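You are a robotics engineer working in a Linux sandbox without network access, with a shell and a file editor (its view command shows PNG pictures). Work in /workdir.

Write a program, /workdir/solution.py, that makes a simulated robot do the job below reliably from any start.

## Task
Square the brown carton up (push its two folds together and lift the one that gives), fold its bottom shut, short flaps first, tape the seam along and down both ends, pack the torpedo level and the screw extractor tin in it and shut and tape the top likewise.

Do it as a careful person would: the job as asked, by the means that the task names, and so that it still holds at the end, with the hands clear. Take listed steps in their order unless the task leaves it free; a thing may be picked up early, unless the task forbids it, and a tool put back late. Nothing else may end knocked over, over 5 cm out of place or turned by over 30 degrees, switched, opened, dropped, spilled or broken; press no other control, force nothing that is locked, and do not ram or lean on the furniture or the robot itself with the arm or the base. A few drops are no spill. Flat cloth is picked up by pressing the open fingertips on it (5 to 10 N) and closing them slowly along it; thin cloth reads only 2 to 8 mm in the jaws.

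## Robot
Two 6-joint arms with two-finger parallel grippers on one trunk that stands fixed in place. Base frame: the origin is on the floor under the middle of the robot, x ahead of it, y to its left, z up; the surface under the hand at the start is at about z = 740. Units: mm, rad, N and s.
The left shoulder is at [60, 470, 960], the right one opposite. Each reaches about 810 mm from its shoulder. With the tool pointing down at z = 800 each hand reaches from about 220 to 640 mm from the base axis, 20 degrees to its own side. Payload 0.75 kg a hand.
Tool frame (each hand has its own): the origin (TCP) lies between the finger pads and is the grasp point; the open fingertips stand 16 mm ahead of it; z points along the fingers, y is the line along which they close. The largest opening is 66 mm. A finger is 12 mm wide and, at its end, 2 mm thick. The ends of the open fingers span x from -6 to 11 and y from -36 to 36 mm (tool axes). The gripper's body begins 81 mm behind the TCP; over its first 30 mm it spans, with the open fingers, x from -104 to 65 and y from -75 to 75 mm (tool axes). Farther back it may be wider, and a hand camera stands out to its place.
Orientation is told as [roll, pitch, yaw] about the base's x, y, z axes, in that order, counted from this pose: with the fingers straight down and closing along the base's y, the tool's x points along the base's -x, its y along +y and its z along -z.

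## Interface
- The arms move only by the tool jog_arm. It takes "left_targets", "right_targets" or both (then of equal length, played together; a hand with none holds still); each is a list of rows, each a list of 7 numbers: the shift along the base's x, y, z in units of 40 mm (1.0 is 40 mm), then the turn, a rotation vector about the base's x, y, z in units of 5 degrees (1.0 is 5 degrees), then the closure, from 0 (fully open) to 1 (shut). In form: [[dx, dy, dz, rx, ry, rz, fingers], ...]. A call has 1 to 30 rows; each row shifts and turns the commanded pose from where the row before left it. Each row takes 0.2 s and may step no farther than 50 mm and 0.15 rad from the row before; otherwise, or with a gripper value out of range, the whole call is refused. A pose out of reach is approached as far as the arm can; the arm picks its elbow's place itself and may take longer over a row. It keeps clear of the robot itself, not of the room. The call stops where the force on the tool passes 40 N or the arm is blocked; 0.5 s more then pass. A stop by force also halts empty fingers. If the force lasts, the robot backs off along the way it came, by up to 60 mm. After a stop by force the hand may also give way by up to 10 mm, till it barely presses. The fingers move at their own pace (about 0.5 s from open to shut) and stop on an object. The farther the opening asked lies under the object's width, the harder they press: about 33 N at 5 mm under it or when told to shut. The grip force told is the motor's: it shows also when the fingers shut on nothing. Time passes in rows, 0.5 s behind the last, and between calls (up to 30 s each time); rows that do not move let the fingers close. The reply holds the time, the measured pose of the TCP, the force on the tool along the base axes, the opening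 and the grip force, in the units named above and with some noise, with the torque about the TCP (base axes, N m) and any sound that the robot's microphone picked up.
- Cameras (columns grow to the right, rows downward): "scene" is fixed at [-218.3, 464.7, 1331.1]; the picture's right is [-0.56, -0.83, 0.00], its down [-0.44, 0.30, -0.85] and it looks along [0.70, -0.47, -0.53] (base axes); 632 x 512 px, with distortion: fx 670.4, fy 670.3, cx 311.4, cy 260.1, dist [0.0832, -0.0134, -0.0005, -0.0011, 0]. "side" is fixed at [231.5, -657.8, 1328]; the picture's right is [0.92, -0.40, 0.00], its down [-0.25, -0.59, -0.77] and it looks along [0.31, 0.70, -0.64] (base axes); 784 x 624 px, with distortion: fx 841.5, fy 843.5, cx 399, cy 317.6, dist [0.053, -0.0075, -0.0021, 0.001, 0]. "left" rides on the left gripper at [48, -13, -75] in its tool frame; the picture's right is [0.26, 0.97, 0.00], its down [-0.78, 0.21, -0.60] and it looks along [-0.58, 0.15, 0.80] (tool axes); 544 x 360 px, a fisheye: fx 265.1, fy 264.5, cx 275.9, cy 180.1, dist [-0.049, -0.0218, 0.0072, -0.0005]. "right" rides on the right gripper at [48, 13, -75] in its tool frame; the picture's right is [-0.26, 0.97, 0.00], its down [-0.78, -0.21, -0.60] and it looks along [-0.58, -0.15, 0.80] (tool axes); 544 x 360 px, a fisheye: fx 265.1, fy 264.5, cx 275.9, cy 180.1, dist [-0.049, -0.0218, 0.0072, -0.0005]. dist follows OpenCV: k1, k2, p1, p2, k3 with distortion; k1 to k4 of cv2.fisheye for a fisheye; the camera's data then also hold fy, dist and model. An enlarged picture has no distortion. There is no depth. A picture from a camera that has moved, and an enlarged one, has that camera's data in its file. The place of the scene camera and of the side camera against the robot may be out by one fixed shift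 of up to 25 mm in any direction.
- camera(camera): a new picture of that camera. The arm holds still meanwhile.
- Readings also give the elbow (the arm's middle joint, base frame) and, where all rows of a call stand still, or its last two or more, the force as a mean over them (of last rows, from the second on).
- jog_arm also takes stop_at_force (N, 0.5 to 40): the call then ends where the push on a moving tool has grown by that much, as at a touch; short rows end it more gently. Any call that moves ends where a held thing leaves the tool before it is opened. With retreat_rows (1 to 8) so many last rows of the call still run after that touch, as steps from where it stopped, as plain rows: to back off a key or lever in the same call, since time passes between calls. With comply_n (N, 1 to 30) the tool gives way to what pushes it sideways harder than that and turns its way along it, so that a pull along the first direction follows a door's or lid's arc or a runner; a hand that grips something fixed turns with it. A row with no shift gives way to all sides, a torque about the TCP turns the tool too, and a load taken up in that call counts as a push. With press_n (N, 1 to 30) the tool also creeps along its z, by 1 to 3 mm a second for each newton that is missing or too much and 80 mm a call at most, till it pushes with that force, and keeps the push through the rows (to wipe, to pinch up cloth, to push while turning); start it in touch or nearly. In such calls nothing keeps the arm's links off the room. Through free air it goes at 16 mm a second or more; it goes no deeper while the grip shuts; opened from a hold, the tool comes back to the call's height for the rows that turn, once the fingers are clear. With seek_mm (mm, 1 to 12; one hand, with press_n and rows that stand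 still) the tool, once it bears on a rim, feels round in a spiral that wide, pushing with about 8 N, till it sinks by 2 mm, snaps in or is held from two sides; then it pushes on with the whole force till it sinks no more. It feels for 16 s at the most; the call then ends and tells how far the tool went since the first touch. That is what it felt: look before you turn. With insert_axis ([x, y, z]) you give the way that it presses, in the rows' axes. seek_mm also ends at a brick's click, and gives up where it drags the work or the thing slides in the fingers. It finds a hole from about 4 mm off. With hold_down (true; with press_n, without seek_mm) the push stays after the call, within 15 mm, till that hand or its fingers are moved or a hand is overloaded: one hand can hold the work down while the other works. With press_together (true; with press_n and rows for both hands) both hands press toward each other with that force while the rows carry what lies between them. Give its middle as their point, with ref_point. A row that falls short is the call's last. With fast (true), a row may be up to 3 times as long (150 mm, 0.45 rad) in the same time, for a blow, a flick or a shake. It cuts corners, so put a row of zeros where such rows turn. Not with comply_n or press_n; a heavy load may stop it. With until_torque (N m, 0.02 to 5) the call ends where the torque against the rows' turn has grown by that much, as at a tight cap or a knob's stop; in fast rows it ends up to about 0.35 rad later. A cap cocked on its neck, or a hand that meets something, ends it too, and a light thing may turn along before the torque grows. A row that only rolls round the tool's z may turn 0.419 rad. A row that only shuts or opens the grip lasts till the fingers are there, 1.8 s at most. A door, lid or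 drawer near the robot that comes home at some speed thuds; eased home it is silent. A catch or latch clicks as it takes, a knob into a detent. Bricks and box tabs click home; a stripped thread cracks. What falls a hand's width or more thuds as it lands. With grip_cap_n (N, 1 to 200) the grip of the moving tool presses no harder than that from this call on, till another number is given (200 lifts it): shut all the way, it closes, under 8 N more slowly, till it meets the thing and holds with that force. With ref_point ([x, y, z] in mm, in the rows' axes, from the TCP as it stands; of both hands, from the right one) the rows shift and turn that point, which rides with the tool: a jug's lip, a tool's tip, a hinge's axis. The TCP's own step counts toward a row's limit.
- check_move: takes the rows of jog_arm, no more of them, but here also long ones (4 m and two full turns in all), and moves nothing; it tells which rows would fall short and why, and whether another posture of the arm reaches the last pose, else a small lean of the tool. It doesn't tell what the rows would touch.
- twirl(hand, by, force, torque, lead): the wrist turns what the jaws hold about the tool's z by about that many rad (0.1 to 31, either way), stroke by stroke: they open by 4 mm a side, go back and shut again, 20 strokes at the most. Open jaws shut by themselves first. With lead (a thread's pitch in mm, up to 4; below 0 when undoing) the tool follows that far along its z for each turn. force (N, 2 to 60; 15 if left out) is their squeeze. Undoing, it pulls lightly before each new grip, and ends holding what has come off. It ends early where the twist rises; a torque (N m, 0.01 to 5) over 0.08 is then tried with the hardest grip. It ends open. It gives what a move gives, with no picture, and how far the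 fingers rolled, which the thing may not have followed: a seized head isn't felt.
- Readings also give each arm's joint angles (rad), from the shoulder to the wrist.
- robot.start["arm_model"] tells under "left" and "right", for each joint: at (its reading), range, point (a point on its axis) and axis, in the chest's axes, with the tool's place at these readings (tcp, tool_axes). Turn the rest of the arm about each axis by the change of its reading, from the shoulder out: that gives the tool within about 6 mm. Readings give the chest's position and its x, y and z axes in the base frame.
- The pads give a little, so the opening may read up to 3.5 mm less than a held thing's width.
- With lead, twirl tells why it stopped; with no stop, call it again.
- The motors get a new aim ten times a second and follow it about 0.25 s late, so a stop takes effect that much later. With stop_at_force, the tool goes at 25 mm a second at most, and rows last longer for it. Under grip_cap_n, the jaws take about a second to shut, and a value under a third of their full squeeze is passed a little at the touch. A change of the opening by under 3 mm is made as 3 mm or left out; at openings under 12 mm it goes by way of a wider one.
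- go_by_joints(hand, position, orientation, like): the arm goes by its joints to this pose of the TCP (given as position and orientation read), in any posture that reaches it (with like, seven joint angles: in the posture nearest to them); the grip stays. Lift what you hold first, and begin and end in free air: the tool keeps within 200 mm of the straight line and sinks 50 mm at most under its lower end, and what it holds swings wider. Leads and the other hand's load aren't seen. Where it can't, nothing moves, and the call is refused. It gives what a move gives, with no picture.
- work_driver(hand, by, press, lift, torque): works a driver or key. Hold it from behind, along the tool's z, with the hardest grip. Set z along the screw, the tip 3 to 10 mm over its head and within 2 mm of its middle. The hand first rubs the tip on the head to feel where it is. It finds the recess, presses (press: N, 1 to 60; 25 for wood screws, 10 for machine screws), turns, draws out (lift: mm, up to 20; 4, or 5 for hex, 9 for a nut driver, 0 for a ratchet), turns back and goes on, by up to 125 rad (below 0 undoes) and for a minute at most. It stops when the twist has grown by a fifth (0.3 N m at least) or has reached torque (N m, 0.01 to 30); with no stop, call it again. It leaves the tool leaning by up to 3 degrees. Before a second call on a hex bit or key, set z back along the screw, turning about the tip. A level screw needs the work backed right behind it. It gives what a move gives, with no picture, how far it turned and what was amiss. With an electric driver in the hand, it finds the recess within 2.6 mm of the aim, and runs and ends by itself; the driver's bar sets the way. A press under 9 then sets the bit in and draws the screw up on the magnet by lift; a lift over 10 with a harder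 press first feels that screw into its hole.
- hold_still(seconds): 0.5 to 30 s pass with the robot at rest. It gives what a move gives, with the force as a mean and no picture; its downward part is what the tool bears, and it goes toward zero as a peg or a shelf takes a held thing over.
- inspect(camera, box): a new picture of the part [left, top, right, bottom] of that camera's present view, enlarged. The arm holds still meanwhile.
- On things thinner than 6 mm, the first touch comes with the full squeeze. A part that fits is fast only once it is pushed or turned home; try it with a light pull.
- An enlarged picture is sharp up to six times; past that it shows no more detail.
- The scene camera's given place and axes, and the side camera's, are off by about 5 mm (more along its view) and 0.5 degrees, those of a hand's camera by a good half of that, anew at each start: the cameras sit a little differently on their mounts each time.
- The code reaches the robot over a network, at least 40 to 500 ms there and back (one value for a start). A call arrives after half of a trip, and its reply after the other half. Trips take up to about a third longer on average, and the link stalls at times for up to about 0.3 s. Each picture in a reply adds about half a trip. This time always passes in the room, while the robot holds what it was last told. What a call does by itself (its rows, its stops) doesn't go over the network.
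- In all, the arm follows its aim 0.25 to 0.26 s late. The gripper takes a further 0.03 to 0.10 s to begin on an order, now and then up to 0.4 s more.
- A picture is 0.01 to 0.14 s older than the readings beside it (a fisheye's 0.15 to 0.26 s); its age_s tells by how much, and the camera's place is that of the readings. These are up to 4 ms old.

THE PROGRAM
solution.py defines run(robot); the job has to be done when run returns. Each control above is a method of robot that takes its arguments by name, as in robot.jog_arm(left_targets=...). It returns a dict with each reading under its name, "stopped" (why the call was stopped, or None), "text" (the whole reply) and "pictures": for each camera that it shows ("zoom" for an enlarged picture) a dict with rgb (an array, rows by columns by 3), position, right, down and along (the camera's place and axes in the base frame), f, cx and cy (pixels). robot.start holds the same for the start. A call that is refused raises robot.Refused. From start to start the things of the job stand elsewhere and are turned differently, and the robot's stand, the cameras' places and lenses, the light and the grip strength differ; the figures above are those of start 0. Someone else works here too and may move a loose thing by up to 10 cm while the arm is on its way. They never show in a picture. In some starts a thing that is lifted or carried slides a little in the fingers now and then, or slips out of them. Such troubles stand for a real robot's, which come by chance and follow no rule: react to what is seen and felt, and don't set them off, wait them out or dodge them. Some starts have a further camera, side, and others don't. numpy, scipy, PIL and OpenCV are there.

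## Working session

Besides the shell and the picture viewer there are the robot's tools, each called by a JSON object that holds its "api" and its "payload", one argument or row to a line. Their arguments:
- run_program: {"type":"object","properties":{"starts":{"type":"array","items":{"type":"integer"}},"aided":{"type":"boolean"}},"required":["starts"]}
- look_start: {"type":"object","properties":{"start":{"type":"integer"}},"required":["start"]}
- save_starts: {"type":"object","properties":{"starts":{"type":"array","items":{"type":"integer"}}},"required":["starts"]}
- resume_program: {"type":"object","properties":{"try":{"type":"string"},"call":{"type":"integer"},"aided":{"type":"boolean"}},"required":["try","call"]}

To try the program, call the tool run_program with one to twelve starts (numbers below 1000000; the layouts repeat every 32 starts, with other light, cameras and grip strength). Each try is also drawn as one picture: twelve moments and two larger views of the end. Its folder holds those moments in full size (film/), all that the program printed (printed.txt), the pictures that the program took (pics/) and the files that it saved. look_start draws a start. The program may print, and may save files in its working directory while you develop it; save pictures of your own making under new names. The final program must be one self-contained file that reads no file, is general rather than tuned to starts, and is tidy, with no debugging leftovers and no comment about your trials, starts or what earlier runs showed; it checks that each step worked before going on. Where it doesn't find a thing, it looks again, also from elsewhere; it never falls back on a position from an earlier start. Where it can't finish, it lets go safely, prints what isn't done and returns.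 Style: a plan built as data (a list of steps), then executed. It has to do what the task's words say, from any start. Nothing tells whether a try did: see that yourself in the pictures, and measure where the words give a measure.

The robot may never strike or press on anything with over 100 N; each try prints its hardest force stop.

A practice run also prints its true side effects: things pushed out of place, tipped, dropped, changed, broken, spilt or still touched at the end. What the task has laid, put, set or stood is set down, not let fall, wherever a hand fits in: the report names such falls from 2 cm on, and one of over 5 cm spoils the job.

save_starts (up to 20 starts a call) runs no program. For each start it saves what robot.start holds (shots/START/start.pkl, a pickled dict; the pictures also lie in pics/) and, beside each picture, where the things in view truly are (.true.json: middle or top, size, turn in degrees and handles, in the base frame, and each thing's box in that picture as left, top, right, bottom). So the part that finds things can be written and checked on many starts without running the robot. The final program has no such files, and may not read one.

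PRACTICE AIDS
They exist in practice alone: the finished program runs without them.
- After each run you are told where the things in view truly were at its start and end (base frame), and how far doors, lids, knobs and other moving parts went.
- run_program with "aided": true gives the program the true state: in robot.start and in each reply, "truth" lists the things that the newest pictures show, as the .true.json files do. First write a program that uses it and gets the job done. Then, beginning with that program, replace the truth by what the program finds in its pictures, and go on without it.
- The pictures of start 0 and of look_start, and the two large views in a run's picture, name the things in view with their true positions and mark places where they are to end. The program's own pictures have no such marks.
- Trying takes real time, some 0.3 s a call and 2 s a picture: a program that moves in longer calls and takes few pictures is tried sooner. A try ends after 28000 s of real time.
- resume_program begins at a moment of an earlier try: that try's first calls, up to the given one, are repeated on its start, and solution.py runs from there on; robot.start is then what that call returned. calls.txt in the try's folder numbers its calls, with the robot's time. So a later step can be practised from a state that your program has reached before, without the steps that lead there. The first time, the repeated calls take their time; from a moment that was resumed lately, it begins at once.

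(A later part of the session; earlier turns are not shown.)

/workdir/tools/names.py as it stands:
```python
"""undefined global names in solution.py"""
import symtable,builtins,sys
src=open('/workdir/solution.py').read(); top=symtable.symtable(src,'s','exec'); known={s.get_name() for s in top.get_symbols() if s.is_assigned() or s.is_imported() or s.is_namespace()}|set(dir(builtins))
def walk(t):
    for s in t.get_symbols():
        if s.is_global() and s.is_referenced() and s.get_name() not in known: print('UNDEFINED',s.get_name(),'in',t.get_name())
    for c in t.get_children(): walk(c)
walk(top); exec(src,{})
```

```bash
cd /workdir; cat src/e_tape.py src/f_plan.py
```

```text
# ---------------------------------------------------------------- long flaps


def reach_in(job, hand, x, y, z, dip=50, slew=0):
    """A hand that points in from its end of the carton, its fingers closing across the seam."""
    side = SIDE[hand]
    return job.rim() @ at(x, y, z) @ rz(slew) @ rx(side * (dip - 90)) @ rz(-90 * side) @ DOWN @ TIPS


def downward(force):
    return np.array([0.0, 0.0, -force])


def long_flaps(job):
    """The left hand holds its short flap down and backs the carton while the right one folds the near flap;
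    then it folds the far flap and stays on both, a fingertip on each side of the seam."""
    def left(x, y, z, dip=50):
        return reach_in(job, "left", x, y, z, dip)

    def near(angle, radius=62, y=45):
        x, z = -85 + radius * sind(angle) - 5 * cosd(angle), 4 + radius * cosd(angle) + 9 * sind(angle) ** 4
        return reach_in(job, "right", x, y, z + 4 * sind(angle) * cosd(angle), slew=-15)

    def far(angle, radius=58):
        return left(52 - radius * sind(angle) + 3 * cosd(angle), 62, 4 + radius * cosd(angle) + 4 * sind(angle))

    job.look(lambda: {"left": left(40, 190, 110), "right": at(z=70) @ near(-25, 62, -150)})
    if job.flaps[2] > 30:
        job.move({"left": left(0, 70, 100)})
        job.move({"left": left(0, 62, 13)}, step=8, touch=True)
        job.press({"left": downward(13)})
        job.flaps = SHUT
        return
    ready = {"left": left(72, 170, 80, 35), "right": at(z=70) @ near(-25)}
    job.move(ready, grip={"left": 0, "right": 1})
    job.settle(ready)
    job.move({"left": [left(72, 125, 45, 35), left(72, 92, 12, 35), left(58, 88, -6, 35)]}, step=10, touch=True)
    job.move({"right": [near(-25), near(0), near(15), near(30), near(45), near(60, 60, 32), near(75, 55, 18), near(90, 45, 5)]}, step=10, touch=True)
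    job.press({"right": downward(11)})
    job.flaps = (50, 90, 0, 74)
    job.move({"left": [left(66, 75, 15, 40), *(far(angle) for angle in (-12, 0, 15, 30, 45, 60)), far(75, 55), left(0, 62, 13)]}, step=10, touch=True)
    job.press({"left": downward(14)})
    job.flaps = SHUT
    job.move({"right": [at(z=40) @ near(90, 45, 5), at(z=100) @ near(90, 45, -140)]}, step=15, grip={"right": 0}, rest=1)


def long_flaps_down(job):
    return job.see_carton(job.views()) and min(job.flaps) > 70 and carry(job.pose("left"), [0, 0, 16])[2] < job.rim()[2, 3] + 25


# ---------------------------------------------------------------- tape

UPRIGHT = np.array([[0, 0, -1, 0], [0, -1, 0, 0], [-1, 0, 0, 0], [0, 0, 0, 1.0]])  # the gun on the seam, in the carton's axes


def on_handle(tilt):
    """The right hand in the gun's frame, reaching along the handle toward the roller."""
    return HANDLE @ ry(-tilt) @ rz(180) @ DOWN


def for_taping(thing, pose):
    grip = at(z=29) @ on_handle(36)
    return Grasp(at(z=75) @ grip, at(z=30) @ grip, grip, grip) if close_to(pose, GUN_STAND, 35, 10) else None


def fetch_gun(job):
    if for_taping(GUN, job.things[GUN.name].pose) is None:
        shift_gun(job, GUN_STAND)
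    take(job, GUN, for_taping)
    job.move({"right": at(z=75) @ job.aim["right"]}, step=12)


def holds_gun(job):
    return job.holds("right")


def gun_in_hand(job):
    """The right hand's pose in the gun's frame, as the left camera sees it: the gun sags and slides in the fingers."""
    view, hand = job.view("left"), job.pose("right")

    def held(values):
        return at(*values[:3]) @ on_handle(values[3])

    found = max((fit([view], lambda values: carry(hand @ inv(held(values)), TAPE_SHAPE), [0, 0, 0, tilt], [8, 2, 6, 6], ORANGE)
                 for tilt in (50, 43, 36)), key=merit)
    return held(found.values) if found.share > 0.5 else on_handle(50)


def tape(job):
    """Stick the tape's end on the right end wall, roll it up, along the seam and down the left end wall, and cut it."""
    hand, top, held = "right", job.rim() @ at(z=6), on_handle(50)

    def gun(y, z, lean):
        return top @ at(0, y, z) @ rx(-lean) @ UPRIGHT @ held

    def roll(stops, along=0, up=0, step=8):
        job.move({hand: [gun(*stop) for stop in stops]}, step=step, touch=True, push={hand: top[:3, :3] @ [0, along, up]})

    def aside(x, y, z):
        return top @ at(x, y, z) @ ry(50) @ rz(180) @ DOWN @ TIPS

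    job.travel(hand, gun(-165, 45, 5), high=True)
    require(job.holds(hand), "the tape gun slipped out of the fingers")
    held = gun_in_hand(job)
    job.point[hand] = place(inv(held))
    job.move({hand: [gun(-165, 10, 0), gun(-160, -52, -5)]}, step=15)
    job.move({hand: gun(-148, -52, -5)}, step=8)
    job.heard.clear()
    roll([(-135, -52, -5)] * 3, 14, step=5)
    roll([(-135, 5, -5)], 14, 3, step=5)
    job.move({hand: [gun(-136, 10, -5), gun(-136, 28, -5)]}, step=5)
    job.move({hand: gun(-120, 24, -5)}, step=5)
    roll([(-120, 12, -5)] * 2, 0, -13, step=5)
    roll([(-90, 12, -5), (0, 12, -10)], 3, -13)
    job.move({"left": [at(z=30) @ job.aim["left"], at(*top[:3, :3] @ [20, 60, 60]) @ job.aim["left"]]})
    job.swing({"left": aside(90, 50, 50)})
    job.move({"left": [aside(66, 40, 15), aside(62, 40, 0)]}, step=10, touch=True)
    job.press({"left": downward(13)})
    roll([(60, 12, 0), (100, 12, 30), (115, 12, 57), (126, 12, 57)], 3, -13)
    job.move({hand: [gun(134, 14, 57), gun(152, 12, 57)]}, step=5)
    job.move({hand: gun(150, -4, 57)}, step=5)
    roll([(135, -4, 59)] * 2, -11, -2, step=5)
    roll([(135, -46, 59)], -11, -3, step=5)
    roll([(135, -50, 45), (137, -50, 33)], -6)
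    job.move({hand: [gun(165, -50, 35), gun(180, 45, 30)]}, step=15)
    job.point[hand] = np.zeros(3)
    job.move({"left": at(z=60) @ job.aim["left"]}, step=15)
    job.swing({"left": HOME["left"]})


def tape_cut(job):
    return job.heard["rip"] > 0 and job.heard["snap"] > 0


def lay_gun_down(job):
    put_back(job, "right")


def tape_shows(view, rim, strip):
    """For each y and z on the carton's middle line, whether it is richer in colour than the card beside it, or glossy."""
    def colours(xs):
        pixels = view.pixels(carry(rim, [[(x, y, z) for x in xs] for y, z in strip]))
        return np.stack([view.sample(view.rgb[..., k], pixels, 0.0) + 0.01 for k in (0, 2)])

    red, blue = np.median(colours((-10, -5, 5, 10)), axis=2)
    beside = colours((-42, -36, 36, 42))
    card_red, card_blue = beside[:, np.arange(len(strip)), beside[0].argmax(axis=1)]
    return (red > 0.5 * card_red) & ((card_blue / card_red - blue / red > 0.12) | (red + blue > 1.25 * (card_red + card_blue)))


def taped(job):
    """Whether tape shows all along the seam and down both end walls."""
    above = {"left": reach_in(job, "left", 0, 150, 80, 80), "right": reach_in(job, "right", -40, -140, 60, 85)}
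    job.travel("right", above["right"])
    job.swing({"left": above["left"]})
    job.move({hand: reach_in(job, hand, 0, SIDE[hand] * 150, 20, 85) for hand in HANDS}, rest=1)
    views = job.views()
    job.move(above)
    require(job.see_carton(views), "the carton is not to be seen")
    seam = np.any([tape_shows(view, job.rim(), [(y, 6) for y in range(-110, 111, 20)]) for view in views], axis=0)
    ends = [tape_shows(view, job.rim(), [(SIDE[view.hand] * 123.7, z) for z in (-7, -24, -42)]) for view in views]
    return seam.all() and np.all(ends)


# ---------------------------------------------------------------- the plan


def let_go(job):
    """Set down what the hands hold and bring them clear, whatever stops them on the way."""
    job.point = {hand: np.zeros(3) for hand in HANDS}
    for hand in HANDS:
        if job.load[hand] and not job.holds(hand):
            name = job.load[hand].thing.name
            pose, form = job.things[name]
            job.things[name] = Sighting(at(*(place(job.pose(hand)) - place(job.load[hand].taken_at))[:2]) @ pose, form)
            job.load[hand] = None
    with suppress(Trouble):
        job.move({hand: at(z=15) @ job.pose(hand) @ at(z=-30) for hand in HANDS}, step=10,
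                 grip={hand: 0 for hand in HANDS if not job.load[hand]})
    for hand in HANDS:
        with suppress(Trouble):
            job.rise(hand, 1020)
    for hand in HANDS:
        with suppress(Trouble):
            put_back(job, hand)
        with suppress(Trouble):
            job.travel(hand, HOME[hand])


def hands_clear(job):
    return not any(job.load.values()) and all(job.pose(hand)[2, 3] > 1000 for hand in HANDS)


# do(job, *arguments) acts and worked(job, *arguments) checks; after a failure the job goes on `back` steps earlier.
Step = namedtuple("Step", "what do worked arguments back", defaults=((), 0))


def shut_and_tape(end, height):
    return [
        Step(f"fold the {end}'s short flaps", short_flaps, short_flaps_down),
        Step(f"turn the carton to tape its {end}", swivel, stands_at, (TAPING[height],)),
        Step(f"fold the {end}'s long flaps", long_flaps, long_flaps_down),
        Step(f"take the tape gun for the {end}", fetch_gun, holds_gun, back=1),
        Step(f"tape the {end}", tape, tape_cut, back=2),
        Step(f"lay the tape gun down and check the {end}'s tape", lay_gun_down, taped, back=3),
    ]


PLAN = [
    Step("find the things", survey, all_found),
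    Step("slide the tape gun to its stand", shift_gun, gun_lies, (GUN_STAND,)),
    Step("put the tin aside", park, parked, (TIN,)),
    Step("put the level aside", park, parked, (LEVEL,)),
    Step("slide the flat carton into reach", slide_flat, lies_ready),
    Step("square the carton up", square, is_square, back=1),
    Step("stand the carton bottom up", stand, stands),
    *shut_and_tape("bottom", ON_FLAPS),
    Step("turn the carton back", swivel, stands_at, (PACKING,)),
    Step("turn the carton over", turn_over, stands_open),
    Step("pack the tin", pack, packed, (TIN, -1)),
    Step("pack the level", pack, packed, (LEVEL, 1)),
    *shut_and_tape("top", ON_BOTTOM),
    Step("put the tape gun back in its place", shift_gun, gun_lies, (None,)),
    Step("bring the hands clear", let_go, hands_clear),
]
TRIES = 4  # for each step


def execute(job, index=0):
    failures = Counter()
    while index < len(PLAN):
        step = PLAN[index]
        try:
            step.do(job, *step.arguments)
            require(step.worked(job, *step.arguments), "the check shows that it has not worked")
            index += 1
        except Trouble as trouble:
            print(f"Trouble in the step '{step.what}': {trouble}")
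            let_go(job)
            failures[index] += 1
            if failures[index] == TRIES:
                print("Not done:", "; ".join(step.what for step in PLAN[index:]))
                return
            index -= step.back
    print("The carton is packed and taped shut.")


def run(robot):
    execute(Job(robot))
```

```bash
cd /workdir; cat src/c_things.py; cat mk.sh; cat src/z_dev.py
```

```text
# ---------------------------------------------------------------- the scene

# x, y, z, dip, slew and roll of the poses from which the hands look at the table
LOOKOUTS = {
    "left": [(360, 90, 940, 60, 30, -50), (420, 130, 910, 100, 0, -90), (470, 330, 920, 40, 20, -90),
             (340, 40, 1000, 50, -40, -20), (440, 10, 980, 20, 0, 50), (350, 240, 940, 20, -20, 60), (420, 260, 1000, 90, 0, 0)],
    "right": [(360, -170, 980, 80, 20, -30), (420, -150, 910, 40, 0, -50), (400, -270, 900, 100, -40, 80),
              (320, -250, 920, 50, -10, 60), (360, -440, 980, 20, 20, -60), (360, -450, 970, 30, -20, -90), (460, -520, 980, 90, 0, 0)],
}
SEARCH_PLACES = {"left": [(380, 330), (380, 170), (300, 90), (440, 420), (300, 460)],
                 "right": [(340, -540), (360, -400), (420, -640), (300, -660), (330, -300)]}
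Load = namedtuple("Load", "thing taken_at")


def close_to(pose, other, shift, angle):
    return norm(place(pose) - place(other)) < shift and abs(wrap(heading(pose) - heading(other), 180)) < angle


class Job(Arms):
    """The arms, with what is known of the carton and of the loose things."""

    def __init__(self, robot):
        super().__init__(robot)
        self.carton, self.height, self.skew, self.flaps = None, LYING, FLAT, UP
        self.things = {}  # the last sighting of each
        self.load = {hand: None for hand in HANDS}
        self.gun_place = None  # where the tape gun lay at first

    def rim(self):
        return self.carton @ at(z=self.height)

    def holds(self, hand):
        return self.load[hand] is not None and self.width(hand) > 12

    def see_carton(self, views):
        """Bring what is known of the carton up to date. Tells whether the views show it."""
        def shape(values):
            return placed_carton(self.height, *values)

        def fitted(guess):
            return fit(views, shape, guess, [20, 20, 6, 8 if self.height == LYING else 3, 10, 10, 10, 10], BROWN, inner=0.3)

        here = [*place(self.carton)[:2], heading(self.carton)]
        found = fitted([*here, self.skew, *self.flaps])
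        if found.share < 0.6:
            if self.height == LYING:
                forms = [(skew, *UP) for skew in (FLAT, 60, 30, 0)]
            else:
                forms = [(0, *flaps) for flaps in (UP, SHORT_DOWN, (50, 90, 0, 74), (50, 90, 50, 74), SHUT)]
            found = max([found] + [fitted(rummage(views, shape, [*here, *form])) for form in forms], key=merit)
        if found.share < 0.45:
            return False
        self.carton, self.skew, self.flaps = at(*found.values[:2], TABLE) @ rz(found.values[2]), found.values[3], found.values[4:]
        return True

    def look(self, targets):
        """Find the carton from the poses that targets() gives for its place, and again if it stood elsewhere."""
        for _ in range(3):
            before = self.carton
            self.swing(targets(), grip={hand: 0 for hand in targets()})
            require(self.see_carton([self.view(hand) for hand in targets()]), "the carton is not to be seen")
            if close_to(self.carton, before, 35, 15):
                return

    def spot(self, thing):
        """Look for a thing from where its hand is, then from elsewhere. Tells whether it lies where it was thought to."""
        hand, before = thing.hand, self.things.get(thing.name)
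        seen, elsewhere = find([self.view(hand)], thing), list(SEARCH_PLACES[hand])
        while seen is None and elsewhere:
            self.rise(hand, 1040)
            self.travel(hand, at(*elsewhere.pop(0), 1040) @ ry(20) @ DOWN, grip={hand: 0})
            seen = find([self.view(hand)], thing)
        require(seen is not None, f"the {thing.name} is nowhere to be seen")
        self.things[thing.name] = seen
        return before is not None and len(elsewhere) == len(SEARCH_PLACES[hand]) and close_to(seen.pose, before.pose, 15, 12)

    def rise(self, hand, height):
        if self.aim[hand][2, 3] < height - 5:
            self.move({hand: at(z=height - self.aim[hand][2, 3]) @ self.aim[hand]})


def lookout(hand, x, y, z, dip, slew, roll):
    return at(x, y, z) @ rz(SIDE[hand] * slew) @ rx(SIDE[hand] * (dip - 90)) @ rz(roll) @ DOWN


def survey(job):
    """Find the flat carton and, with it as a target, the errors of both arms; then find the loose things."""
    views = []
    for i in range(len(LOOKOUTS["left"])):
        job.swing({hand: lookout(hand, *LOOKOUTS[hand][i]) for hand in HANDS})
        views += job.views()
    x, y, yaw, _ = search(views, BROWN, (274, 410), 10, range(-48, 49, 3))
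    guess = [*carry(at(x, y) @ rz(yaw), [0, WIDTH / 2, 0])[:2], yaw]
    for hand in HANDS:
        guess += [*np.zeros(6), *mount_error([view for view in views if view.hand == hand]), 0, 0, 0]

    def cameras(values):
        return [view.corrected(values[3:].reshape(2, 12)[HANDS.index(view.hand)]) for view in views]

    found = fit(views, lambda values: placed_carton(LYING, *values[:3], FLAT), guess,
                [40, 40, 10] + 2 * [1, 1, 1, 2.5, 2.5, 2.5, 0.7, 0.7, 0.7, 0.3, 0.3, 0.3], BROWN, cameras,
                loose=[0.7] * 3 + [0.15] * 3, reaches=(40, 28, 18, 12, 8, 5, 3, 3))
    require(found.share > 0.7, "the pictures of the flat carton don't agree")
    job.errors = dict(zip(HANDS, found.values[3:].reshape(2, 12)))
    job.aim = {hand: job.pose(hand) for hand in HANDS}
    job.carton = at(*found.values[:2], TABLE) @ rz(found.values[2])
    for view in views:
        view.pose = view.corrected(job.errors[view.hand])
    job.things = {thing.name: find(views, thing) for thing in (LEVEL, TIN, GUN)}


def all_found(job):
    for thing in (LEVEL, TIN, GUN):
        if job.things[thing.name] is None:
            job.spot(thing)
    return all(job.things.values())


# ---------------------------------------------------------------- loose things

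# Poses of the hand in a thing's frame: to look from, to pause at, to grip at, and as it is once the fingers have shut.
Grasp = namedtuple("Grasp", "look pause grip held")
HAND_CORNERS = np.array([[-104, 0, -81], [65, 0, -81], [0, 75, -81], [0, -75, -81]])
HANDLE = at(-186, 32, -1)  # where the tape gun is gripped, in its frame
GUN_STAND = at(470, -595, TABLE) @ rz(12) @ at(186, -32)  # where the right arm can take the gun as taping needs it
CLEAR_Y = 290.0  # the carton and the hands need the table up to here
PARKING = [at(x, y, TABLE) for y in (335, 405) for x in range(540, 339, -20)]


def first_grasp(thing, pose, options):
    """The first grasp that the thing's hand reaches, or None; options are (tilt along it, cant across it, shift)."""
    turns = sorted((0, 180), key=lambda angle: abs(wrap(heading(pose) + angle + 25 * SIDE[thing.hand])))
    for (tilt, cant, shift), half_turn in product(options, turns):
        point = rz(half_turn) @ at(shift, 0, 24 + abs(cant) / 3)
        grip = point @ rx(cant) @ ry(tilt) @ DOWN
        if carry(grip, HAND_CORNERS)[:, 2].min() > 15 and comfortable(thing.hand, pose @ grip):
            return Grasp(at(z=40) @ grip @ at(z=-90), at(z=20) @ grip @ at(z=-30), grip, point @ ry(tilt) @ DOWN)
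    return None


def from_above(thing, pose):
    return first_grasp(thing, pose, [(0, 0, 0)])


def leaning(thing, pose):
    options = product(range(-45, 46, 5), range(-28, 29, 7), np.linspace(-1, 1, 5) * (thing.length / 2 - 28))
    return first_grasp(thing, pose, sorted(options, key=lambda option: np.abs(option) @ [1, 4, 0.7]))


def by_handle(thing, pose):
    grip = at(z=29) @ HANDLE @ DOWN
    return Grasp(at(z=150) @ grip, at(z=50) @ grip, grip, grip)


def take(job, thing, way):
    """Grip a thing; way(thing, pose) gives the grasp, which is returned."""
    def planned():
        pose, form = job.things[thing.name]
        grasp = way(thing, pose)
        require(grasp is not None, f"the {thing.name} can't be gripped where it lies")
        return pose, form, grasp

    hand = thing.hand
    for _ in range(4):
        pose, _, grasp = planned()
        job.travel(hand, pose @ grasp.look, grip={hand: 0})
        if not job.spot(thing):
            job.rise(hand, 900)
            continue
        pose, form, grasp = planned()
        job.swing({hand: pose @ grasp.pause})
        job.settle({hand: pose @ grasp.pause})
        seen, found = refine([job.view(hand)], thing, job.things[thing.name])
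        if found.share < 0.35 or not close_to(seen.pose @ grasp.grip, pose @ grasp.grip, 9, 6):
            continue
        job.move({hand: pose @ grasp.grip}, step=10, grip={hand: closure(form.width + 30)})
        require(norm(place(job.pose(hand)) - place(pose @ grasp.grip)) < 10, f"the fingers did not get round the {thing.name}")
        job.settle({hand: pose @ grasp.grip}, within=4)
        job.fingers(hand, 0)
        require(abs(job.width(hand) - form.width) < 7, f"the fingers missed the {thing.name}")
        job.load[hand] = Load(thing, job.pose(hand))
        return grasp
    raise Trouble(f"the {thing.name} is not found twice in one place")


def release(job, hand, room=20):
    thing = job.load[hand].thing
    require(job.holds(hand), f"the {thing.name} slipped out of the fingers")
    job.load[hand] = None
    job.fingers(hand, job.width(hand) + room)


def bring(job, thing, grasp, goal, lift):
    """Carry the gripped thing low over the table, set it down at the goal and go up to look at it."""
    hand, (pose, form) = thing.hand, job.things[thing.name]
    job.move({hand: [at(z=lift) @ pose @ grasp.grip, at(z=lift) @ goal @ grasp.held]}, step=20)
    job.move({hand: at(z=-3) @ goal @ grasp.held}, step=10)
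    release(job, hand)
    job.things[thing.name] = Sighting(goal, form)
    job.move({hand: at(z=130) @ job.aim[hand]})
    job.swing({hand: goal @ grasp.look}, grip={hand: 0})


def put_back(job, hand):
    """Set what the hand holds down where it was taken."""
    thing, taken_at = job.load[hand] or (None, None)
    if thing is not None:
        job.travel(hand, at(z=75 if thing is GUN else 210) @ taken_at, high=thing is GUN)
        job.move({hand: at(z=25) @ taken_at}, step=15)
        job.move({hand: at(z=-3) @ taken_at}, step=8, touch=True)
        release(job, hand, room=40)
        job.move({hand: at(z=75) @ taken_at}, step=15, grip={hand: 0}, rest=1)


def spine(thing, pose):
    return carry(pose, np.linspace([-thing.length / 2, 0, 0], [thing.length / 2, 0, 0], 9))


def gap(job, thing, pose):
    """The room between a thing at this pose and the other one that goes into the carton."""
    other = TIN if thing.name == LEVEL.name else LEVEL
    width, beside = job.things[thing.name].form.width, job.things[other.name]
    return np.linalg.norm(spine(thing, pose)[:, None] - spine(other, beside.pose), axis=2).min() - (width + beside.form.width) / 2


def out_of_the_way(job, thing):
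    pose, form = job.things[thing.name]
    return spine(thing, pose)[:, 1].min() - form.width / 2 > CLEAR_Y and gap(job, thing, pose) > 15 and from_above(thing, pose) is not None


def first_goal(job, thing, grasp, goals):
    """The first goal with room for the gripped thing to which the hand can carry it."""
    start = job.things[thing.name].pose @ grasp.grip
    for goal in goals:
        if gap(job, thing, goal) > 30 and all(comfortable(thing.hand, blend(start, goal @ grasp.held, part)) for part in np.linspace(0.3, 1, 8)):
            return goal
    raise Trouble(f"there is no room for the {thing.name}")


def take_from_above(job, thing):
    """Grip a thing with the left hand upright; a far one is first drawn near by whichever hand gets at it."""
    for _ in range(3):
        if from_above(thing, job.things[thing.name].pose) is not None:
            break
        far = thing if leaning(thing, job.things[thing.name].pose) else thing._replace(hand="right")
        grasp, pose = take(job, far, leaning), job.things[thing.name].pose
        shifts = sorted(product(range(-210, 1, 15), range(0, 211, 15)),
                        key=lambda shift: norm(shift) + 4 * max(0, stretch("left", at(*shift, 24) @ pose @ DOWN) - 555))
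        bring(job, far, grasp, first_goal(job, far, grasp, [at(*shift) @ pose for shift in shifts]), lift=40)
        job.spot(far)
        if far.hand == "right":
            job.swing({"right": HOME["right"]})
    return take(job, thing, from_above)


def park(job, thing):
    """Put a thing that goes into the carton out of the carton's way."""
    if out_of_the_way(job, thing):
        job.travel("left", at(z=154) @ job.things[thing.name].pose @ DOWN, grip={"left": 0})
        return
    grasp = take_from_above(job, thing)
    turns = sorted((0, 180), key=lambda angle: abs(wrap(angle - heading(job.things[thing.name].pose))))
    bring(job, thing, grasp, first_goal(job, thing, grasp, [spot @ rz(angle) for spot in PARKING for angle in turns]), lift=45)


def parked(job, thing):
    job.spot(thing)
    return out_of_the_way(job, thing)


def shift_gun(job, goal):
    """Slide the tape gun to the goal, or to where it lay at first."""
    grasp = take(job, GUN, by_handle)
    if job.gun_place is None:
        job.gun_place = job.things[GUN.name].pose
    bring(job, GUN, grasp, job.gun_place if goal is None else goal, lift=12)


def gun_lies(job, goal):
    job.spot(GUN)
    return close_to(job.things[GUN.name].pose, job.gun_place if goal is None else goal, 25, 7)
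#!/bin/bash
# usage: [R=run_start S=step] [LOOK="'tape',"] [PEEK=3,4] [STOP=n] [MT=n] mk.sh [extra.py]   (S: resume where that step first begins; prints the call)
cd /workdir
python3 - "$@" <<'PY'
import glob,os,sys,pickle,base64
E=os.environ.get; S=''; CALL=0
if E('R'):
    d=sorted(glob.glob(f"runs/{E('R')}*"))[-1]
    L=[l.split() for l in open(d+'/state.txt')]; L=[l for l in L if pickle.loads(base64.b64decode(l[1]))['index']==int(E('S'))][int(E('K','0'))]
    S=L[1]; CALL=L[0]; print('resume',d,'call',CALL)
src=''.join(open(f).read() for f in sorted(glob.glob('src/[a-y]_*.py')))
open('final.py','w').write(src)
open('solution.py','w').write(src+open('src/z_dev.py').read()+f"CALL={CALL}\nSTATE='{S}'\nLOOK=[{E('LOOK','')}]\nPEEK=[{E('PEEK','')}]\nSTOP={E('STOP','99')}\nMAXTROUBLE={E('MT','3')}\n"+''.join(open(f).read() for f in sys.argv[1:]))
PY
python3 tools/names.py; date


# ================= dev only
import builtins, time, pickle, base64, sys, traceback
from scipy.optimize import least_squares
np.set_printoptions(precision=2, suppress=True, linewidth=200)
def print(*a,**k):
    with open('log.txt','a') as f: builtins.print(*a,**k,file=f)
def I(v): return '('+' '.join('%d'%round(x) for x in v)+')'
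STEPFUNS={f.__name__ for s in PLAN for f in (s.do,s.worked)}|{'take','bring','put_back','release','clamp','gun_in_hand'}
def where():
    f=sys._getframe(2); o=[]
    while f:
        if f.f_code.co_name in STEPFUNS: o.append('%s:%d'%(f.f_code.co_name,f.f_lineno-f.f_code.co_firstlineno))
        f=f.f_back
    return '/'.join(o[::-1])
def flat_truth(T):
    L=[(n,q) for n,q in (('front bottom flap',(-93.5,0)),('front top flap',(93.5,0)),('back bottom flap',(-93.5,-169.9)),('back top flap',(93.5,-169.9)),('brown carton',(0,0)),('back wall',(0,-169.9)),('left wall',(0,35.1)),('right wall',(0,-205)),('left top flap',(89.8,35.1)),('left bottom flap',(-89.8,35.1)),('right top flap',(89.8,-205)),('right bottom flap',(-89.8,-205))) if n in T]
    P=np.array([T[n]['centre'][:2] for n,q in L]); Q=np.array([q for n,q in L])
    return least_squares(lambda p:(Q@rz(p[2])[:2,:2].T+p[:2]-P).ravel(),[400,-100,0]).x
THINGS={T.name:T for T in (LEVEL,TIN,GUN)}
KEEP=('aim','lead','push','grip','point','errors','carton','height','skew','flaps','gun_place','mem','index','cams','heard')
class Proxy:
    def __init__(s,r): s.r=r; s.start=r.start; s.Refused=r.Refused; s.calls=CALL
    def jog_arm(s,**k): s.calls+=1; return s.r.jog_arm(**k)
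    def camera(s,**k): s.calls+=1; s.last=s.r.camera(**k); return s.last
class Dev(Job):
    def __init__(s,robot):
        super().__init__(Proxy(robot)); s.t0=time.time(); s.T={}; s.ALL={}; s.mem=np.eye(4); s.index=0; s.warn={}; s.cams=list(robot.start.get('pictures',[])); s.aided='truth' in robot.start; s.last=None; s.troubles=0
        if STATE: s.restore(pickle.loads(base64.b64decode(STATE)))
    def restore(s,d):
        s.__dict__.update(d); s.things={n:t and Sighting(t[0],THINGS[n].forms[t[1]]) for n,t in s.things.items()}; s.load={h:l and Load(THINGS[l[0]],l[1]) for h,l in s.load.items()}
    def state(s):
        d={k:v for k,v in s.__dict__.items() if k in KEEP}
        d['things']={n:t and (t.pose,[i for i,f in enumerate(THINGS[n].forms) if f is t.form][0]) for n,t in s.things.items()}; d['load']={h:l and (l.thing.name,l.taken_at) for h,l in s.load.items()}
        return d
    def dump(s):
        with open('state.txt','a') as f: f.write('%d %s\n'%(s.robot.calls,base64.b64encode(pickle.dumps(s.state())).decode()))
    def rows(s,h,beats):
        Q=np.array([joints_for(h,p,s.joints(h)[4]) for p in [s.aim[h]]+[b[0] for b in beats]]); far=max(stretch(h,b[0]) for b in beats)-REACH
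        if far>2: s.warn[h+' beyond']=round(far)
        q=min(Q,key=slack)
        if slack(q)<0.03: s.warn[h+' limit']=I(np.degrees(q))
        if np.abs(np.diff(Q,axis=0)).max()>0.5: s.warn[h+' jump']=I(np.degrees(Q[0]))+I(np.degrees(Q[-1]))
        return super().rows(h,beats)
    def move(s,paths,**kw):
        w=where()
        try: super().move(paths,**kw)
        finally:
            o='m %s #%d'%(w,s.robot.calls)
            for h,p in paths.items():
                d,r=between(p[-1] if isinstance(p,list) else p,s.pose(h))
                o+=' | %s%s e%s%s F%s w%.0f'%(h[0],I(place(s.pose(h))),I(d),I(np.degrees(r)) if norm(r)>0.05 else '',I(s.reply[h+'_force']),s.width(h))
            ex=[l for l in s.reply['text'].split('\n') if l and not l.startswith(('time_s','left_','right_','chest','left joints','right joints','stops so far'))]
            print(o+''.join(' TEXT '+l[:110] for l in ex)+(' WARN %s'%s.warn if s.warn else '')); s.warn={}
        if s.aided and any(n in w for n in LOOK): s.outside()
    def truth(s,r): s.T={t['name'].replace('brown carton ','').replace('red ',''):t for t in r.get('truth',[])}; s.ALL.update(s.T)
    def outside(s,c='side'):
        r=s.robot.camera(camera=c if c in s.cams else 'scene'); s.truth(r); s.st()
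    def view(s,h):
        v=super().view(h); s.truth(s.robot.last)
        with open('views.pkl','ab') as f: pickle.dump(dict(call=s.robot.calls,where=where(),hand=h,pic={k:x for k,x in s.robot.last['pictures'][h].items() if k!='rgb'},joints=v.joints,state=s.state(),T=s.T,poses={k:s.pose(k) for k in HANDS}),f)
        return v
    def true_carton(s):
        T=s.T
        if s.height==LYING:
            if s.skew>80 and 'back wall' in T: p=flat_truth(T); return s.mem@at(*p[:2],TABLE)@rz(p[2])
            if 'brown carton' in T: c=T['brown carton']; return s.mem@at(*c['centre'][:2],TABLE)@rz(c['yaw']+90)
        elif 'left wall' in T and 'right wall' in T:
            l=np.array(T['left wall']['centre']); r=np.array(T['right wall']['centre']); d=(l-r)*np.sign((l-r)@s.carton[:3,1])
            return s.mem@at(*((l+r)/2)[:2],TABLE)@rz(np.degrees(np.arctan2(-d[0],d[1])))
    def true_gun(s):
        g=s.T.get('tape gun')
        if not g or not s.load['right']: return None
        c=carry(s.mem,g['centre']); d=carry(s.mem,g['handles'][0])-c; N=s.pose('right')@inv(on_handle(50))
        def pose(r): P=turn(r)@N; P[:3,3]=c-P[:3,:3]@[-141.5,50.5,0]; return P
        def res(r): P=pose(r); return [*(P[:3,:3]@[-93.9,-17.7,0]-d),np.degrees(np.arccos(P[2,2]))-g['tilt'],*(r*5)]
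        return pose(least_squares(res,np.zeros(3)).x)
    def st(s):
        T=s.T
        if not T or s.carton is None: return
        P=s.true_carton(); w=T.get('left wall') or T.get('right wall'); c=T.get('brown carton')
        o='   true '+('%s %.0f'%(I(place(P)[:2]),heading(P)) if P is not None else '?')+(' z%d tilt %d'%(c['centre'][2],c['tilt']) if c else '')+' wall %s'%(w and round(w['now']))
        for e in ('bottom','top'): o+=' %s '%e+' '.join('%d'%round(T[f'{n} {e} flap']['now']) if f'{n} {e} flap' in T else '?' for n in ('left','right','front','back'))
        G=s.true_gun()
        if G is not None and G[2,3]>800:
            D=inv(s.pose('right')@inv(on_handle(50)))@G; Q=inv((s.carton if P is None else P)@at(z=s.height+6))@G
            o+=' | inhand %s%s roller %s lean %.0f side %.0f steer %.0f'%(I(place(D)),I(np.degrees(between(np.eye(4),D)[1])),I(place(Q)),np.degrees(np.arctan2(-Q[1,0],-Q[2,0])),np.degrees(np.arcsin(-Q[2,2])),np.degrees(np.arcsin(Q[1,2])))
        print(o+' #%d'%s.robot.calls)
    def see_carton(s,views):
        FITS.clear(); ok=super().see_carton(views); f=max(FITS,key=merit)
        print('  see %s %s share %.2f %s n %d%s'%(where(),I(f.values),f.share,f.shares,f.count,' RUMMAGED %.2f'%FITS[0].share if len(FITS)>1 else '')); s.st(); return ok
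FITS=[]; _fit=fit; _find=find; _refine=refine; _inhand=gun_in_hand; JOB=None
def fit(*a,**k):
    f=_fit(*a,**k); FITS.append(f)
    if len(f.values)>20: print('  cal %s share %.2f min %.2f'%(f.values[:3],f.share,f.shares.min()))
    return f
def versus(thing,got):
    t=JOB.T.get(thing.name)
    if got is None or t is None: return 'found %s in view %s'%(got is not None,t is not None)
    D=inv(JOB.mem@at(*t['centre'][:2],TABLE)@rz(t['yaw'])@(at(141.5,-50.5) if thing is GUN else at()))@got.pose
    return 'err %s %.1f tilt %s'%(I(place(D)[:2]),wrap(heading(D),180),t['tilt'])
def find(views,thing):
    if len(views)>2 and JOB.ALL: p=flat_truth(JOB.ALL); JOB.mem=JOB.carton@inv(at(*p[:2],TABLE)@rz(p[2])); JOB.T=JOB.ALL
    FITS.clear(); got=_find(views,thing)
    print('  find',thing.name[-5:],got and '%s %.0f w%d'%(I(place(got.pose)[:2]),heading(got.pose),got.form.width),['%.2f/%d'%(f.share,f.count) for f in FITS],versus(thing,got)); return got
def refine(views,thing,rough):
    got,f=_refine(views,thing,rough)
    if sys._getframe(1).f_code.co_name=='take': print('  again',thing.name[-5:],I(f.values),'%.2f/%d'%(f.share,f.count),versus(thing,got))
    return got,f
def gun_in_hand(job):
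    FITS.clear(); held=_inhand(job); f=max(FITS,key=merit); D=on_handle(50)@inv(held)
    print('  gun %s %.2f/%d -> inhand %s%s'%(I(f.values),f.share,f.count,I(place(D)),I(np.degrees(between(np.eye(4),D)[1])))); job.st(); return held
_shows=tape_shows
def tape_shows(view,rim,strip):
    r=_shows(view,rim,strip); print('  tape',view.hand,''.join('#' if x else '.' for x in r)); return r
class Halt(BaseException): pass
def traced(i,step):
    def do(job,*a):
        job.index=i; job.dump()
        if i>=STOP: raise Halt
        print('STEP %d %s t=%.0f/%.0f'%(i,step.what,job.reply['time_s'],time.time()-job.t0)); return watch(step.do,job,a)
    def worked(job,*a):
        ok=watch(step.worked,job,a)
        if not ok: job.troubles+=1; print('CHECK FAILED')
        if job.aided and (not ok or i in PEEK): job.outside()
        if job.troubles>MAXTROUBLE: raise Halt
        return ok
    def watch(f,job,a):
        try: return f(job,*a)
        except Trouble as e:
            job.troubles+=1; print('TROUBLE',str(e)[:120]); job.outside()
            if job.troubles>MAXTROUBLE: raise Halt
            raise
    return step._replace(do=do,worked=worked)
def run(robot):
    global JOB
    JOB=Dev(robot); PLAN[:]=[traced(i,s) for i,s in enumerate(PLAN)]
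    try: execute(JOB,JOB.index)
    except Halt: print('HALT')
    except Exception: print('CRASH',traceback.format_exc()[-900:])
    print('END t=%.0f/%.0f troubles %d'%(JOB.reply['time_s'],time.time()-JOB.t0,JOB.troubles))
```

```bash
cd /workdir; cat src/d_carton.py
```

```text
# ---------------------------------------------------------------- squaring

SQUARING = at(400, -85, TABLE)
STANDING = at(400, -20, TABLE)
PACKING = at(385, -5, TABLE)
TAPING = {ON_FLAPS: at(385, -115, TABLE) @ rz(60), ON_BOTTOM: at(402, -115, TABLE) @ rz(60)}
PATCH = at(0, -95, 14) @ DOWN @ TIPS  # the right hand's fingertips on the flat carton


def look_from_above(job):
    job.look(lambda: {"right": at(-20, 0, 200 + WIDTH * cosd(job.skew) / 2) @ job.carton @ PATCH, "left": HOME["left"]})


def lies_ready(job):
    look_from_above(job)
    return close_to(job.carton, SQUARING, 20, 5) or job.skew < 75


def slide_flat(job):
    """Slide the flat carton, under the fingertips, to where both hands reach its folds."""
    hand, down = "right", {"right": np.array([0, 0, -5.0])}
    if lies_ready(job):
        return
    job.move({hand: at(z=25) @ job.carton @ PATCH})
    job.move({hand: [job.carton @ PATCH] * 3}, step=10, push=down)
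    job.move({hand: [blend(job.carton, SQUARING, part) @ PATCH for part in (0.25, 0.5, 0.75, 1)]}, step=10, push=down)
    job.carton = SQUARING
    job.move({hand: at(z=40) @ job.aim[hand]}, step=15)


def square(job):
    """Push the two folds together, lift the one that gives, and bend the walls past square so that they stay."""
    flat, opened = job.carton, 0 if job.skew > 80 else 90 - job.skew

    def stop(y, z):
        """The left hand's shut fingers at the left fold."""
        return flat @ at(0, y, z) @ rx(-45) @ DOWN @ TIPS

    def fold(angle):
        return flat @ at(-22, -110 - WIDTH * cosd(angle) - CARD * sind(angle) ** 2, CARD + WIDTH * sind(angle))

    def behind(angle, press, lean=0, tilt=25):
        """One finger of the right hand stands behind the right fold, the other hovers over the carton."""
        return (fold(angle) @ at(0, press * cosd(angle), -1 - 7 * min(1, angle / 30) - press * sind(angle) / 2)
                @ rx(lean * max(0, 1 - angle / 50)) @ ry(-tilt) @ rz(-45) @ DOWN @ at(-9.7, 33) @ TIPS)

    def on_top(angle):
        return fold(angle) @ at(46, 47, CARD) @ ry(3) @ rz(-45) @ DOWN @ at(-9.7, -33) @ TIPS

    def gives(lean):
        above = {"left": stop(145, 50), "right": at(z=50) @ behind(opened, -30, lean)}
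        job.swing(above, grip={"left": 1, "right": 0})
        job.settle(above)
        job.move({"left": stop(145, -2), "right": behind(opened, -30, lean)}, step=12, touch=True)
        job.move({"left": [stop(130, -2)] * 2, "right": [behind(opened, press, lean) for press in (-15, 16)]}, step=6, touch=True)
        angles = np.arange(opened, max(opened, 30) + 1, 5)
        job.move({"right": [behind(angle, 15, lean) for angle in angles]}, step=10, touch=True)
        if norm(carry(job.pose("left"), [0, 0, 16]) - carry(job.pose("right"), [9.7, -33, 16])) > 408:
            job.move({"right": [behind(angle, 8, lean) for angle in angles[::-1]] + [behind(opened, -30, lean)]}, step=10)
            return False
        job.move({"right": [behind(angle, 12, lean) for angle in np.linspace(angles[-1], 95, 14)[1:]]}, step=10, touch=True)
        return True

    require(any(gives(lean) for lean in (-3, -12, 5)), "the right fold does not give")
    job.skew = 0
    job.move({"right": [behind(96, 0, tilt=13)]}, step=6, push={"right": np.array([0, 0, -11.0])})
    job.move({"right": on_top(98)}, step=6, push={"right": np.array([0, 0, -11.0])})
    job.move({"left": [stop(150, 20), stop(230, 130), stop(280, 230)]}, step=15)
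    job.move({"right": [on_top(angle) for angle in range(100, 136, 5)]}, step=10, push={"right": np.array([0, 0, -6.0])})
    job.move({"right": [on_top(angle) for angle in range(130, 89, -5)] + [at(z=40) @ on_top(90)]}, step=12)


# ---------------------------------------------------------------- turning and short flaps


def fork(hand, frame, x, z, dip, depth, roll=0, width=66):
    """A hand at its end of the carton: the lower fingertip lies at x and z on the end wall, `depth` inside it."""
    side = SIDE[hand]
    return frame @ at(x, side * (123.5 - depth), z) @ ry(roll) @ rx(side * (dip - 90)) @ DOWN @ at(y=-side * width / 2) @ TIPS


def forks(*stop):
    return {hand: fork(hand, *stop) for hand in HANDS}


def pads(frame, dip, depth):
    """Both fingertips of each hand side by side on its end wall."""
    return {hand: frame @ at(0, SIDE[hand] * (123.5 - depth)) @ rx(SIDE[hand] * (dip - 90)) @ rz(90 * SIDE[hand]) @ DOWN @ at(-2) @ TIPS
            for hand in HANDS}


def through(*pairs):
    """The two hands' paths through these pairs of poses."""
    return {hand: [pair[hand] for pair in pairs] for hand in HANDS}


def squeeze(frame, force=14):
    return {hand: -SIDE[hand] * force * frame[:3, 1] for hand in HANDS}


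def clamped(job):
    """Whether the hands squeeze and the carton holds them apart."""
    aimed, apart = (norm(place(poses("left")) - place(poses("right"))) for poses in (job.aim.get, job.pose))
    return job.push["left"].any() and abs(apart - aimed) < 14


def clamp(job, frame, targets, force=14):
    job.move(targets, step=8, touch=True)
    job.press(squeeze(frame, force))
    require(clamped(job), "the carton is not between the hands")


def look_from_sides(job):
    job.look(lambda: forks(job.carton, 0, 215, 35, -90))


def look_from_ends(job):
    job.look(lambda: forks(job.rim(), 0, 80, 66, -25))


def is_square(job):
    look_from_sides(job)
    return abs(job.skew) < 20


def stand(job):
    """Clamp the lying carton by its end walls and stand it up, with its bottom flaps on top."""
    if job.height != LYING:
        return
    require(is_square(job), "the carton is not square")
    lying, upright = job.carton @ at(0, -WIDTH / 2 * sind(job.skew), 88), STANDING @ at(z=136) @ ry(90)
    high = [at(z=925 - frame[2, 3]) @ frame for frame in (lying, upright)]
    job.move(forks(lying, -30, 0, 0, -25))
    job.settle(forks(lying, -30, 0, 0, -25))
    clamp(job, lying, forks(lying, -30, 0, 0, 2))
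    job.move(forks(high[0], -30, 0, 0, 2), step=15, push=squeeze(lying))
    job.move(through(*[forks(blend(*high, part), -30, 0, 0, 2) for part in np.linspace(0, 1, 16)[1:]]), push=squeeze(STANDING))
    job.carton, job.height, job.skew, job.flaps = STANDING, ON_FLAPS, 0, UP
    job.move(forks(upright, -30, 0, 0, 2), step=10, push=squeeze(STANDING))
    job.move(through(*[forks(job.rim(), 0, -17, -10, 2, roll) for roll in range(90, -1, -15)]), push=squeeze(STANDING))


def stands(job):
    if not clamped(job):
        look_from_sides(job)
    return job.height == ON_FLAPS


def short_flaps(job):
    """Lever both short flaps in with the upper fingers and crease them, the right one most, so that they stay down."""
    if not clamped(job):
        look_from_sides(job)
        job.move(through(forks(job.rim(), 0, 20, 15, -50), forks(job.rim(), 0, -17, 0, -25)))
        job.settle(forks(job.rim(), 0, -17, 0, -25))
        clamp(job, job.carton, forks(job.rim(), 0, -17, 0, 2))
    rim = job.rim()

    def deep(depth):
        return {"left": fork("left", rim, 0, -55, 68, depth) @ rz(-20), "right": fork("right", rim, 0, -48, 78, depth, width=25) @ rz(20)}

    job.move(through(*[forks(rim, 0, -17, dip, 2) for dip in range(0, 67, 11)]), push=squeeze(rim))
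    job.flaps = SHORT_DOWN
    job.move(through(*[forks(rim, 0, -17, 66, -10)] * 3), step=8)
    job.move(deep(-7), step=8, touch=True)
    job.move(deep(3), step=5, touch=True)
    with suppress(Trouble):  # the robot ends this call when the creased flap slips out of the pinch
        job.fingers("right", 25, touch=True)
    job.fingers("right", 66, touch=True)
    job.move(deep(-7), step=5, touch=True)
    job.move(through(forks(rim, 0, -14, 66, -8), forks(rim, 0, 30, 66, -14)), step=10)


def short_flaps_down(job):
    look_from_ends(job)
    return min(job.flaps[1], job.flaps[3]) > 40


def swivel(job, goal):
    """Clamp the end walls and slide the carton to the goal."""
    look_from_ends(job)
    start, end = job.rim(), goal @ at(z=job.height)
    job.move(through(forks(start, 0, 30, 66, -14), forks(start, 0, -14, 66, -12)), step=12)
    clamp(job, start, forks(start, 0, -14, 66, 2), 12)
    for parts in np.linspace(0, 1, 13)[1:].reshape(3, 4):
        frames = [blend(start, end, part) for part in parts]
        job.move(through(*[forks(frame, 0, -11, 66, 2) for frame in frames]), step=15, push=squeeze(frames[-1], 12))
        job.carton = frames[-1] @ at(z=-job.height)
    job.move(through(*[forks(end, 0, -14, 66, 2)] * 2), push=squeeze(end, 12))
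    job.move(forks(end, 0, -14, 66, -10), step=6)
    job.move(forks(end, 0, 56, 75, -20), step=12)


def stands_at(job, goal):
    look_from_ends(job)
    return close_to(job.carton, goal, 22, 8)


def turn_over(job):
    """Lift the carton by its end walls and set it down on its taped bottom."""
    if job.height == ON_BOTTOM:
        return
    job.move(forks(job.rim(), 0, 40, 66, -80))
    job.move(pads(job.carton @ at(z=170), 15, -70), rest=1)
    require(job.see_carton(job.views()), "the carton is not to be seen")
    start, end = job.carton @ at(z=120), PACKING @ at(z=69) @ ry(-180)
    job.move(pads(start, 8, -20), step=15)
    job.settle(pads(start, 8, -20))
    clamp(job, start, pads(start, 8, 0))
    job.move(pads(at(z=52) @ start, 3, 0), step=12, push=squeeze(start))
    frames = [blend(job.carton, PACKING, part) @ at(z=172 - 45 * max(0, 2 * part - 1) ** 2) @ ry(-180 * part) for part in np.linspace(0, 1, 31)]
    job.move(through(*[pads(frame, 0, 0) for frame in frames[1:]]), push=squeeze(PACKING))
    job.carton, job.height, job.flaps = PACKING, ON_BOTTOM, UP
    job.move(through(pads(at(z=25) @ end, -8, 0), pads(at(z=-3) @ end, -12, 0)), step=8, push=squeeze(PACKING))
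    job.move(through(pads(end, -12, -10), pads(end, -12, -15)), step=6)
    job.move(through(pads(at(z=30) @ end, -25, -40), pads(at(z=145) @ end, -35, -80)))


def stands_open(job):
    look_from_sides(job)
    return job.height == ON_BOTTOM and np.abs(job.flaps).max() < 20


# ---------------------------------------------------------------- packing


def over_floor(job, side, y, z, cant=0, tilt=0):
    """The left hand in or over the carton: its body only just fits between the long flaps, so the fingers cant aside."""
    return job.carton @ at(0, y, z + 96) @ ry(-side * cant) @ at(z=-96) @ rx(-tilt) @ rz(-90) @ DOWN


def pack(job, thing, side):
    """Set a thing on the carton's floor, along the near (-1) or the far (1) wall."""
    hand = "left"
    if packed(job, thing, side):
        return
    job.move({hand: over_floor(job, side, 200, 240, 0, 6)})
    take_from_above(job, thing)
    width = job.width(hand)
    job.move({hand: at(z=210) @ job.aim[hand]}, step=20)
    job.swing({hand: over_floor(job, side, 12, 238, 0, 6)})
    job.move({hand: over_floor(job, side, 12, 140, 8, 3)}, step=15)
    job.settle({hand: over_floor(job, side, 12, 140, 8, 3)})
    job.move({hand: [over_floor(job, side, 16, z, cant) for z, cant in ((80, 12), (50, 16), (27 + width / 7, 16))]}, step=10)
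    release(job, hand, room=10)
    job.move({hand: [over_floor(job, side, 16, 80, 12), over_floor(job, side, 16, 140, 8, 3), over_floor(job, side, 16, 225, 0, 6)]}, step=15)


def packed(job, thing, side):
    job.look(lambda: {"left": over_floor(job, side, 60, 240, 0, 6), "right": fork("right", job.carton, 0, 215, 35, -90)})
    view = job.view("left")
    floor = np.array(list(product(np.arange(-80, 81, CELL), np.arange(-116, 117, CELL), [20])))
    area = (view.sample(view.mask(thing.colour), view.pixels(carry(job.carton, floor)), 0.0) > 0).sum() * CELL ** 2
    return area > 0.25 * thing.mark[0] * thing.mark[1]
```

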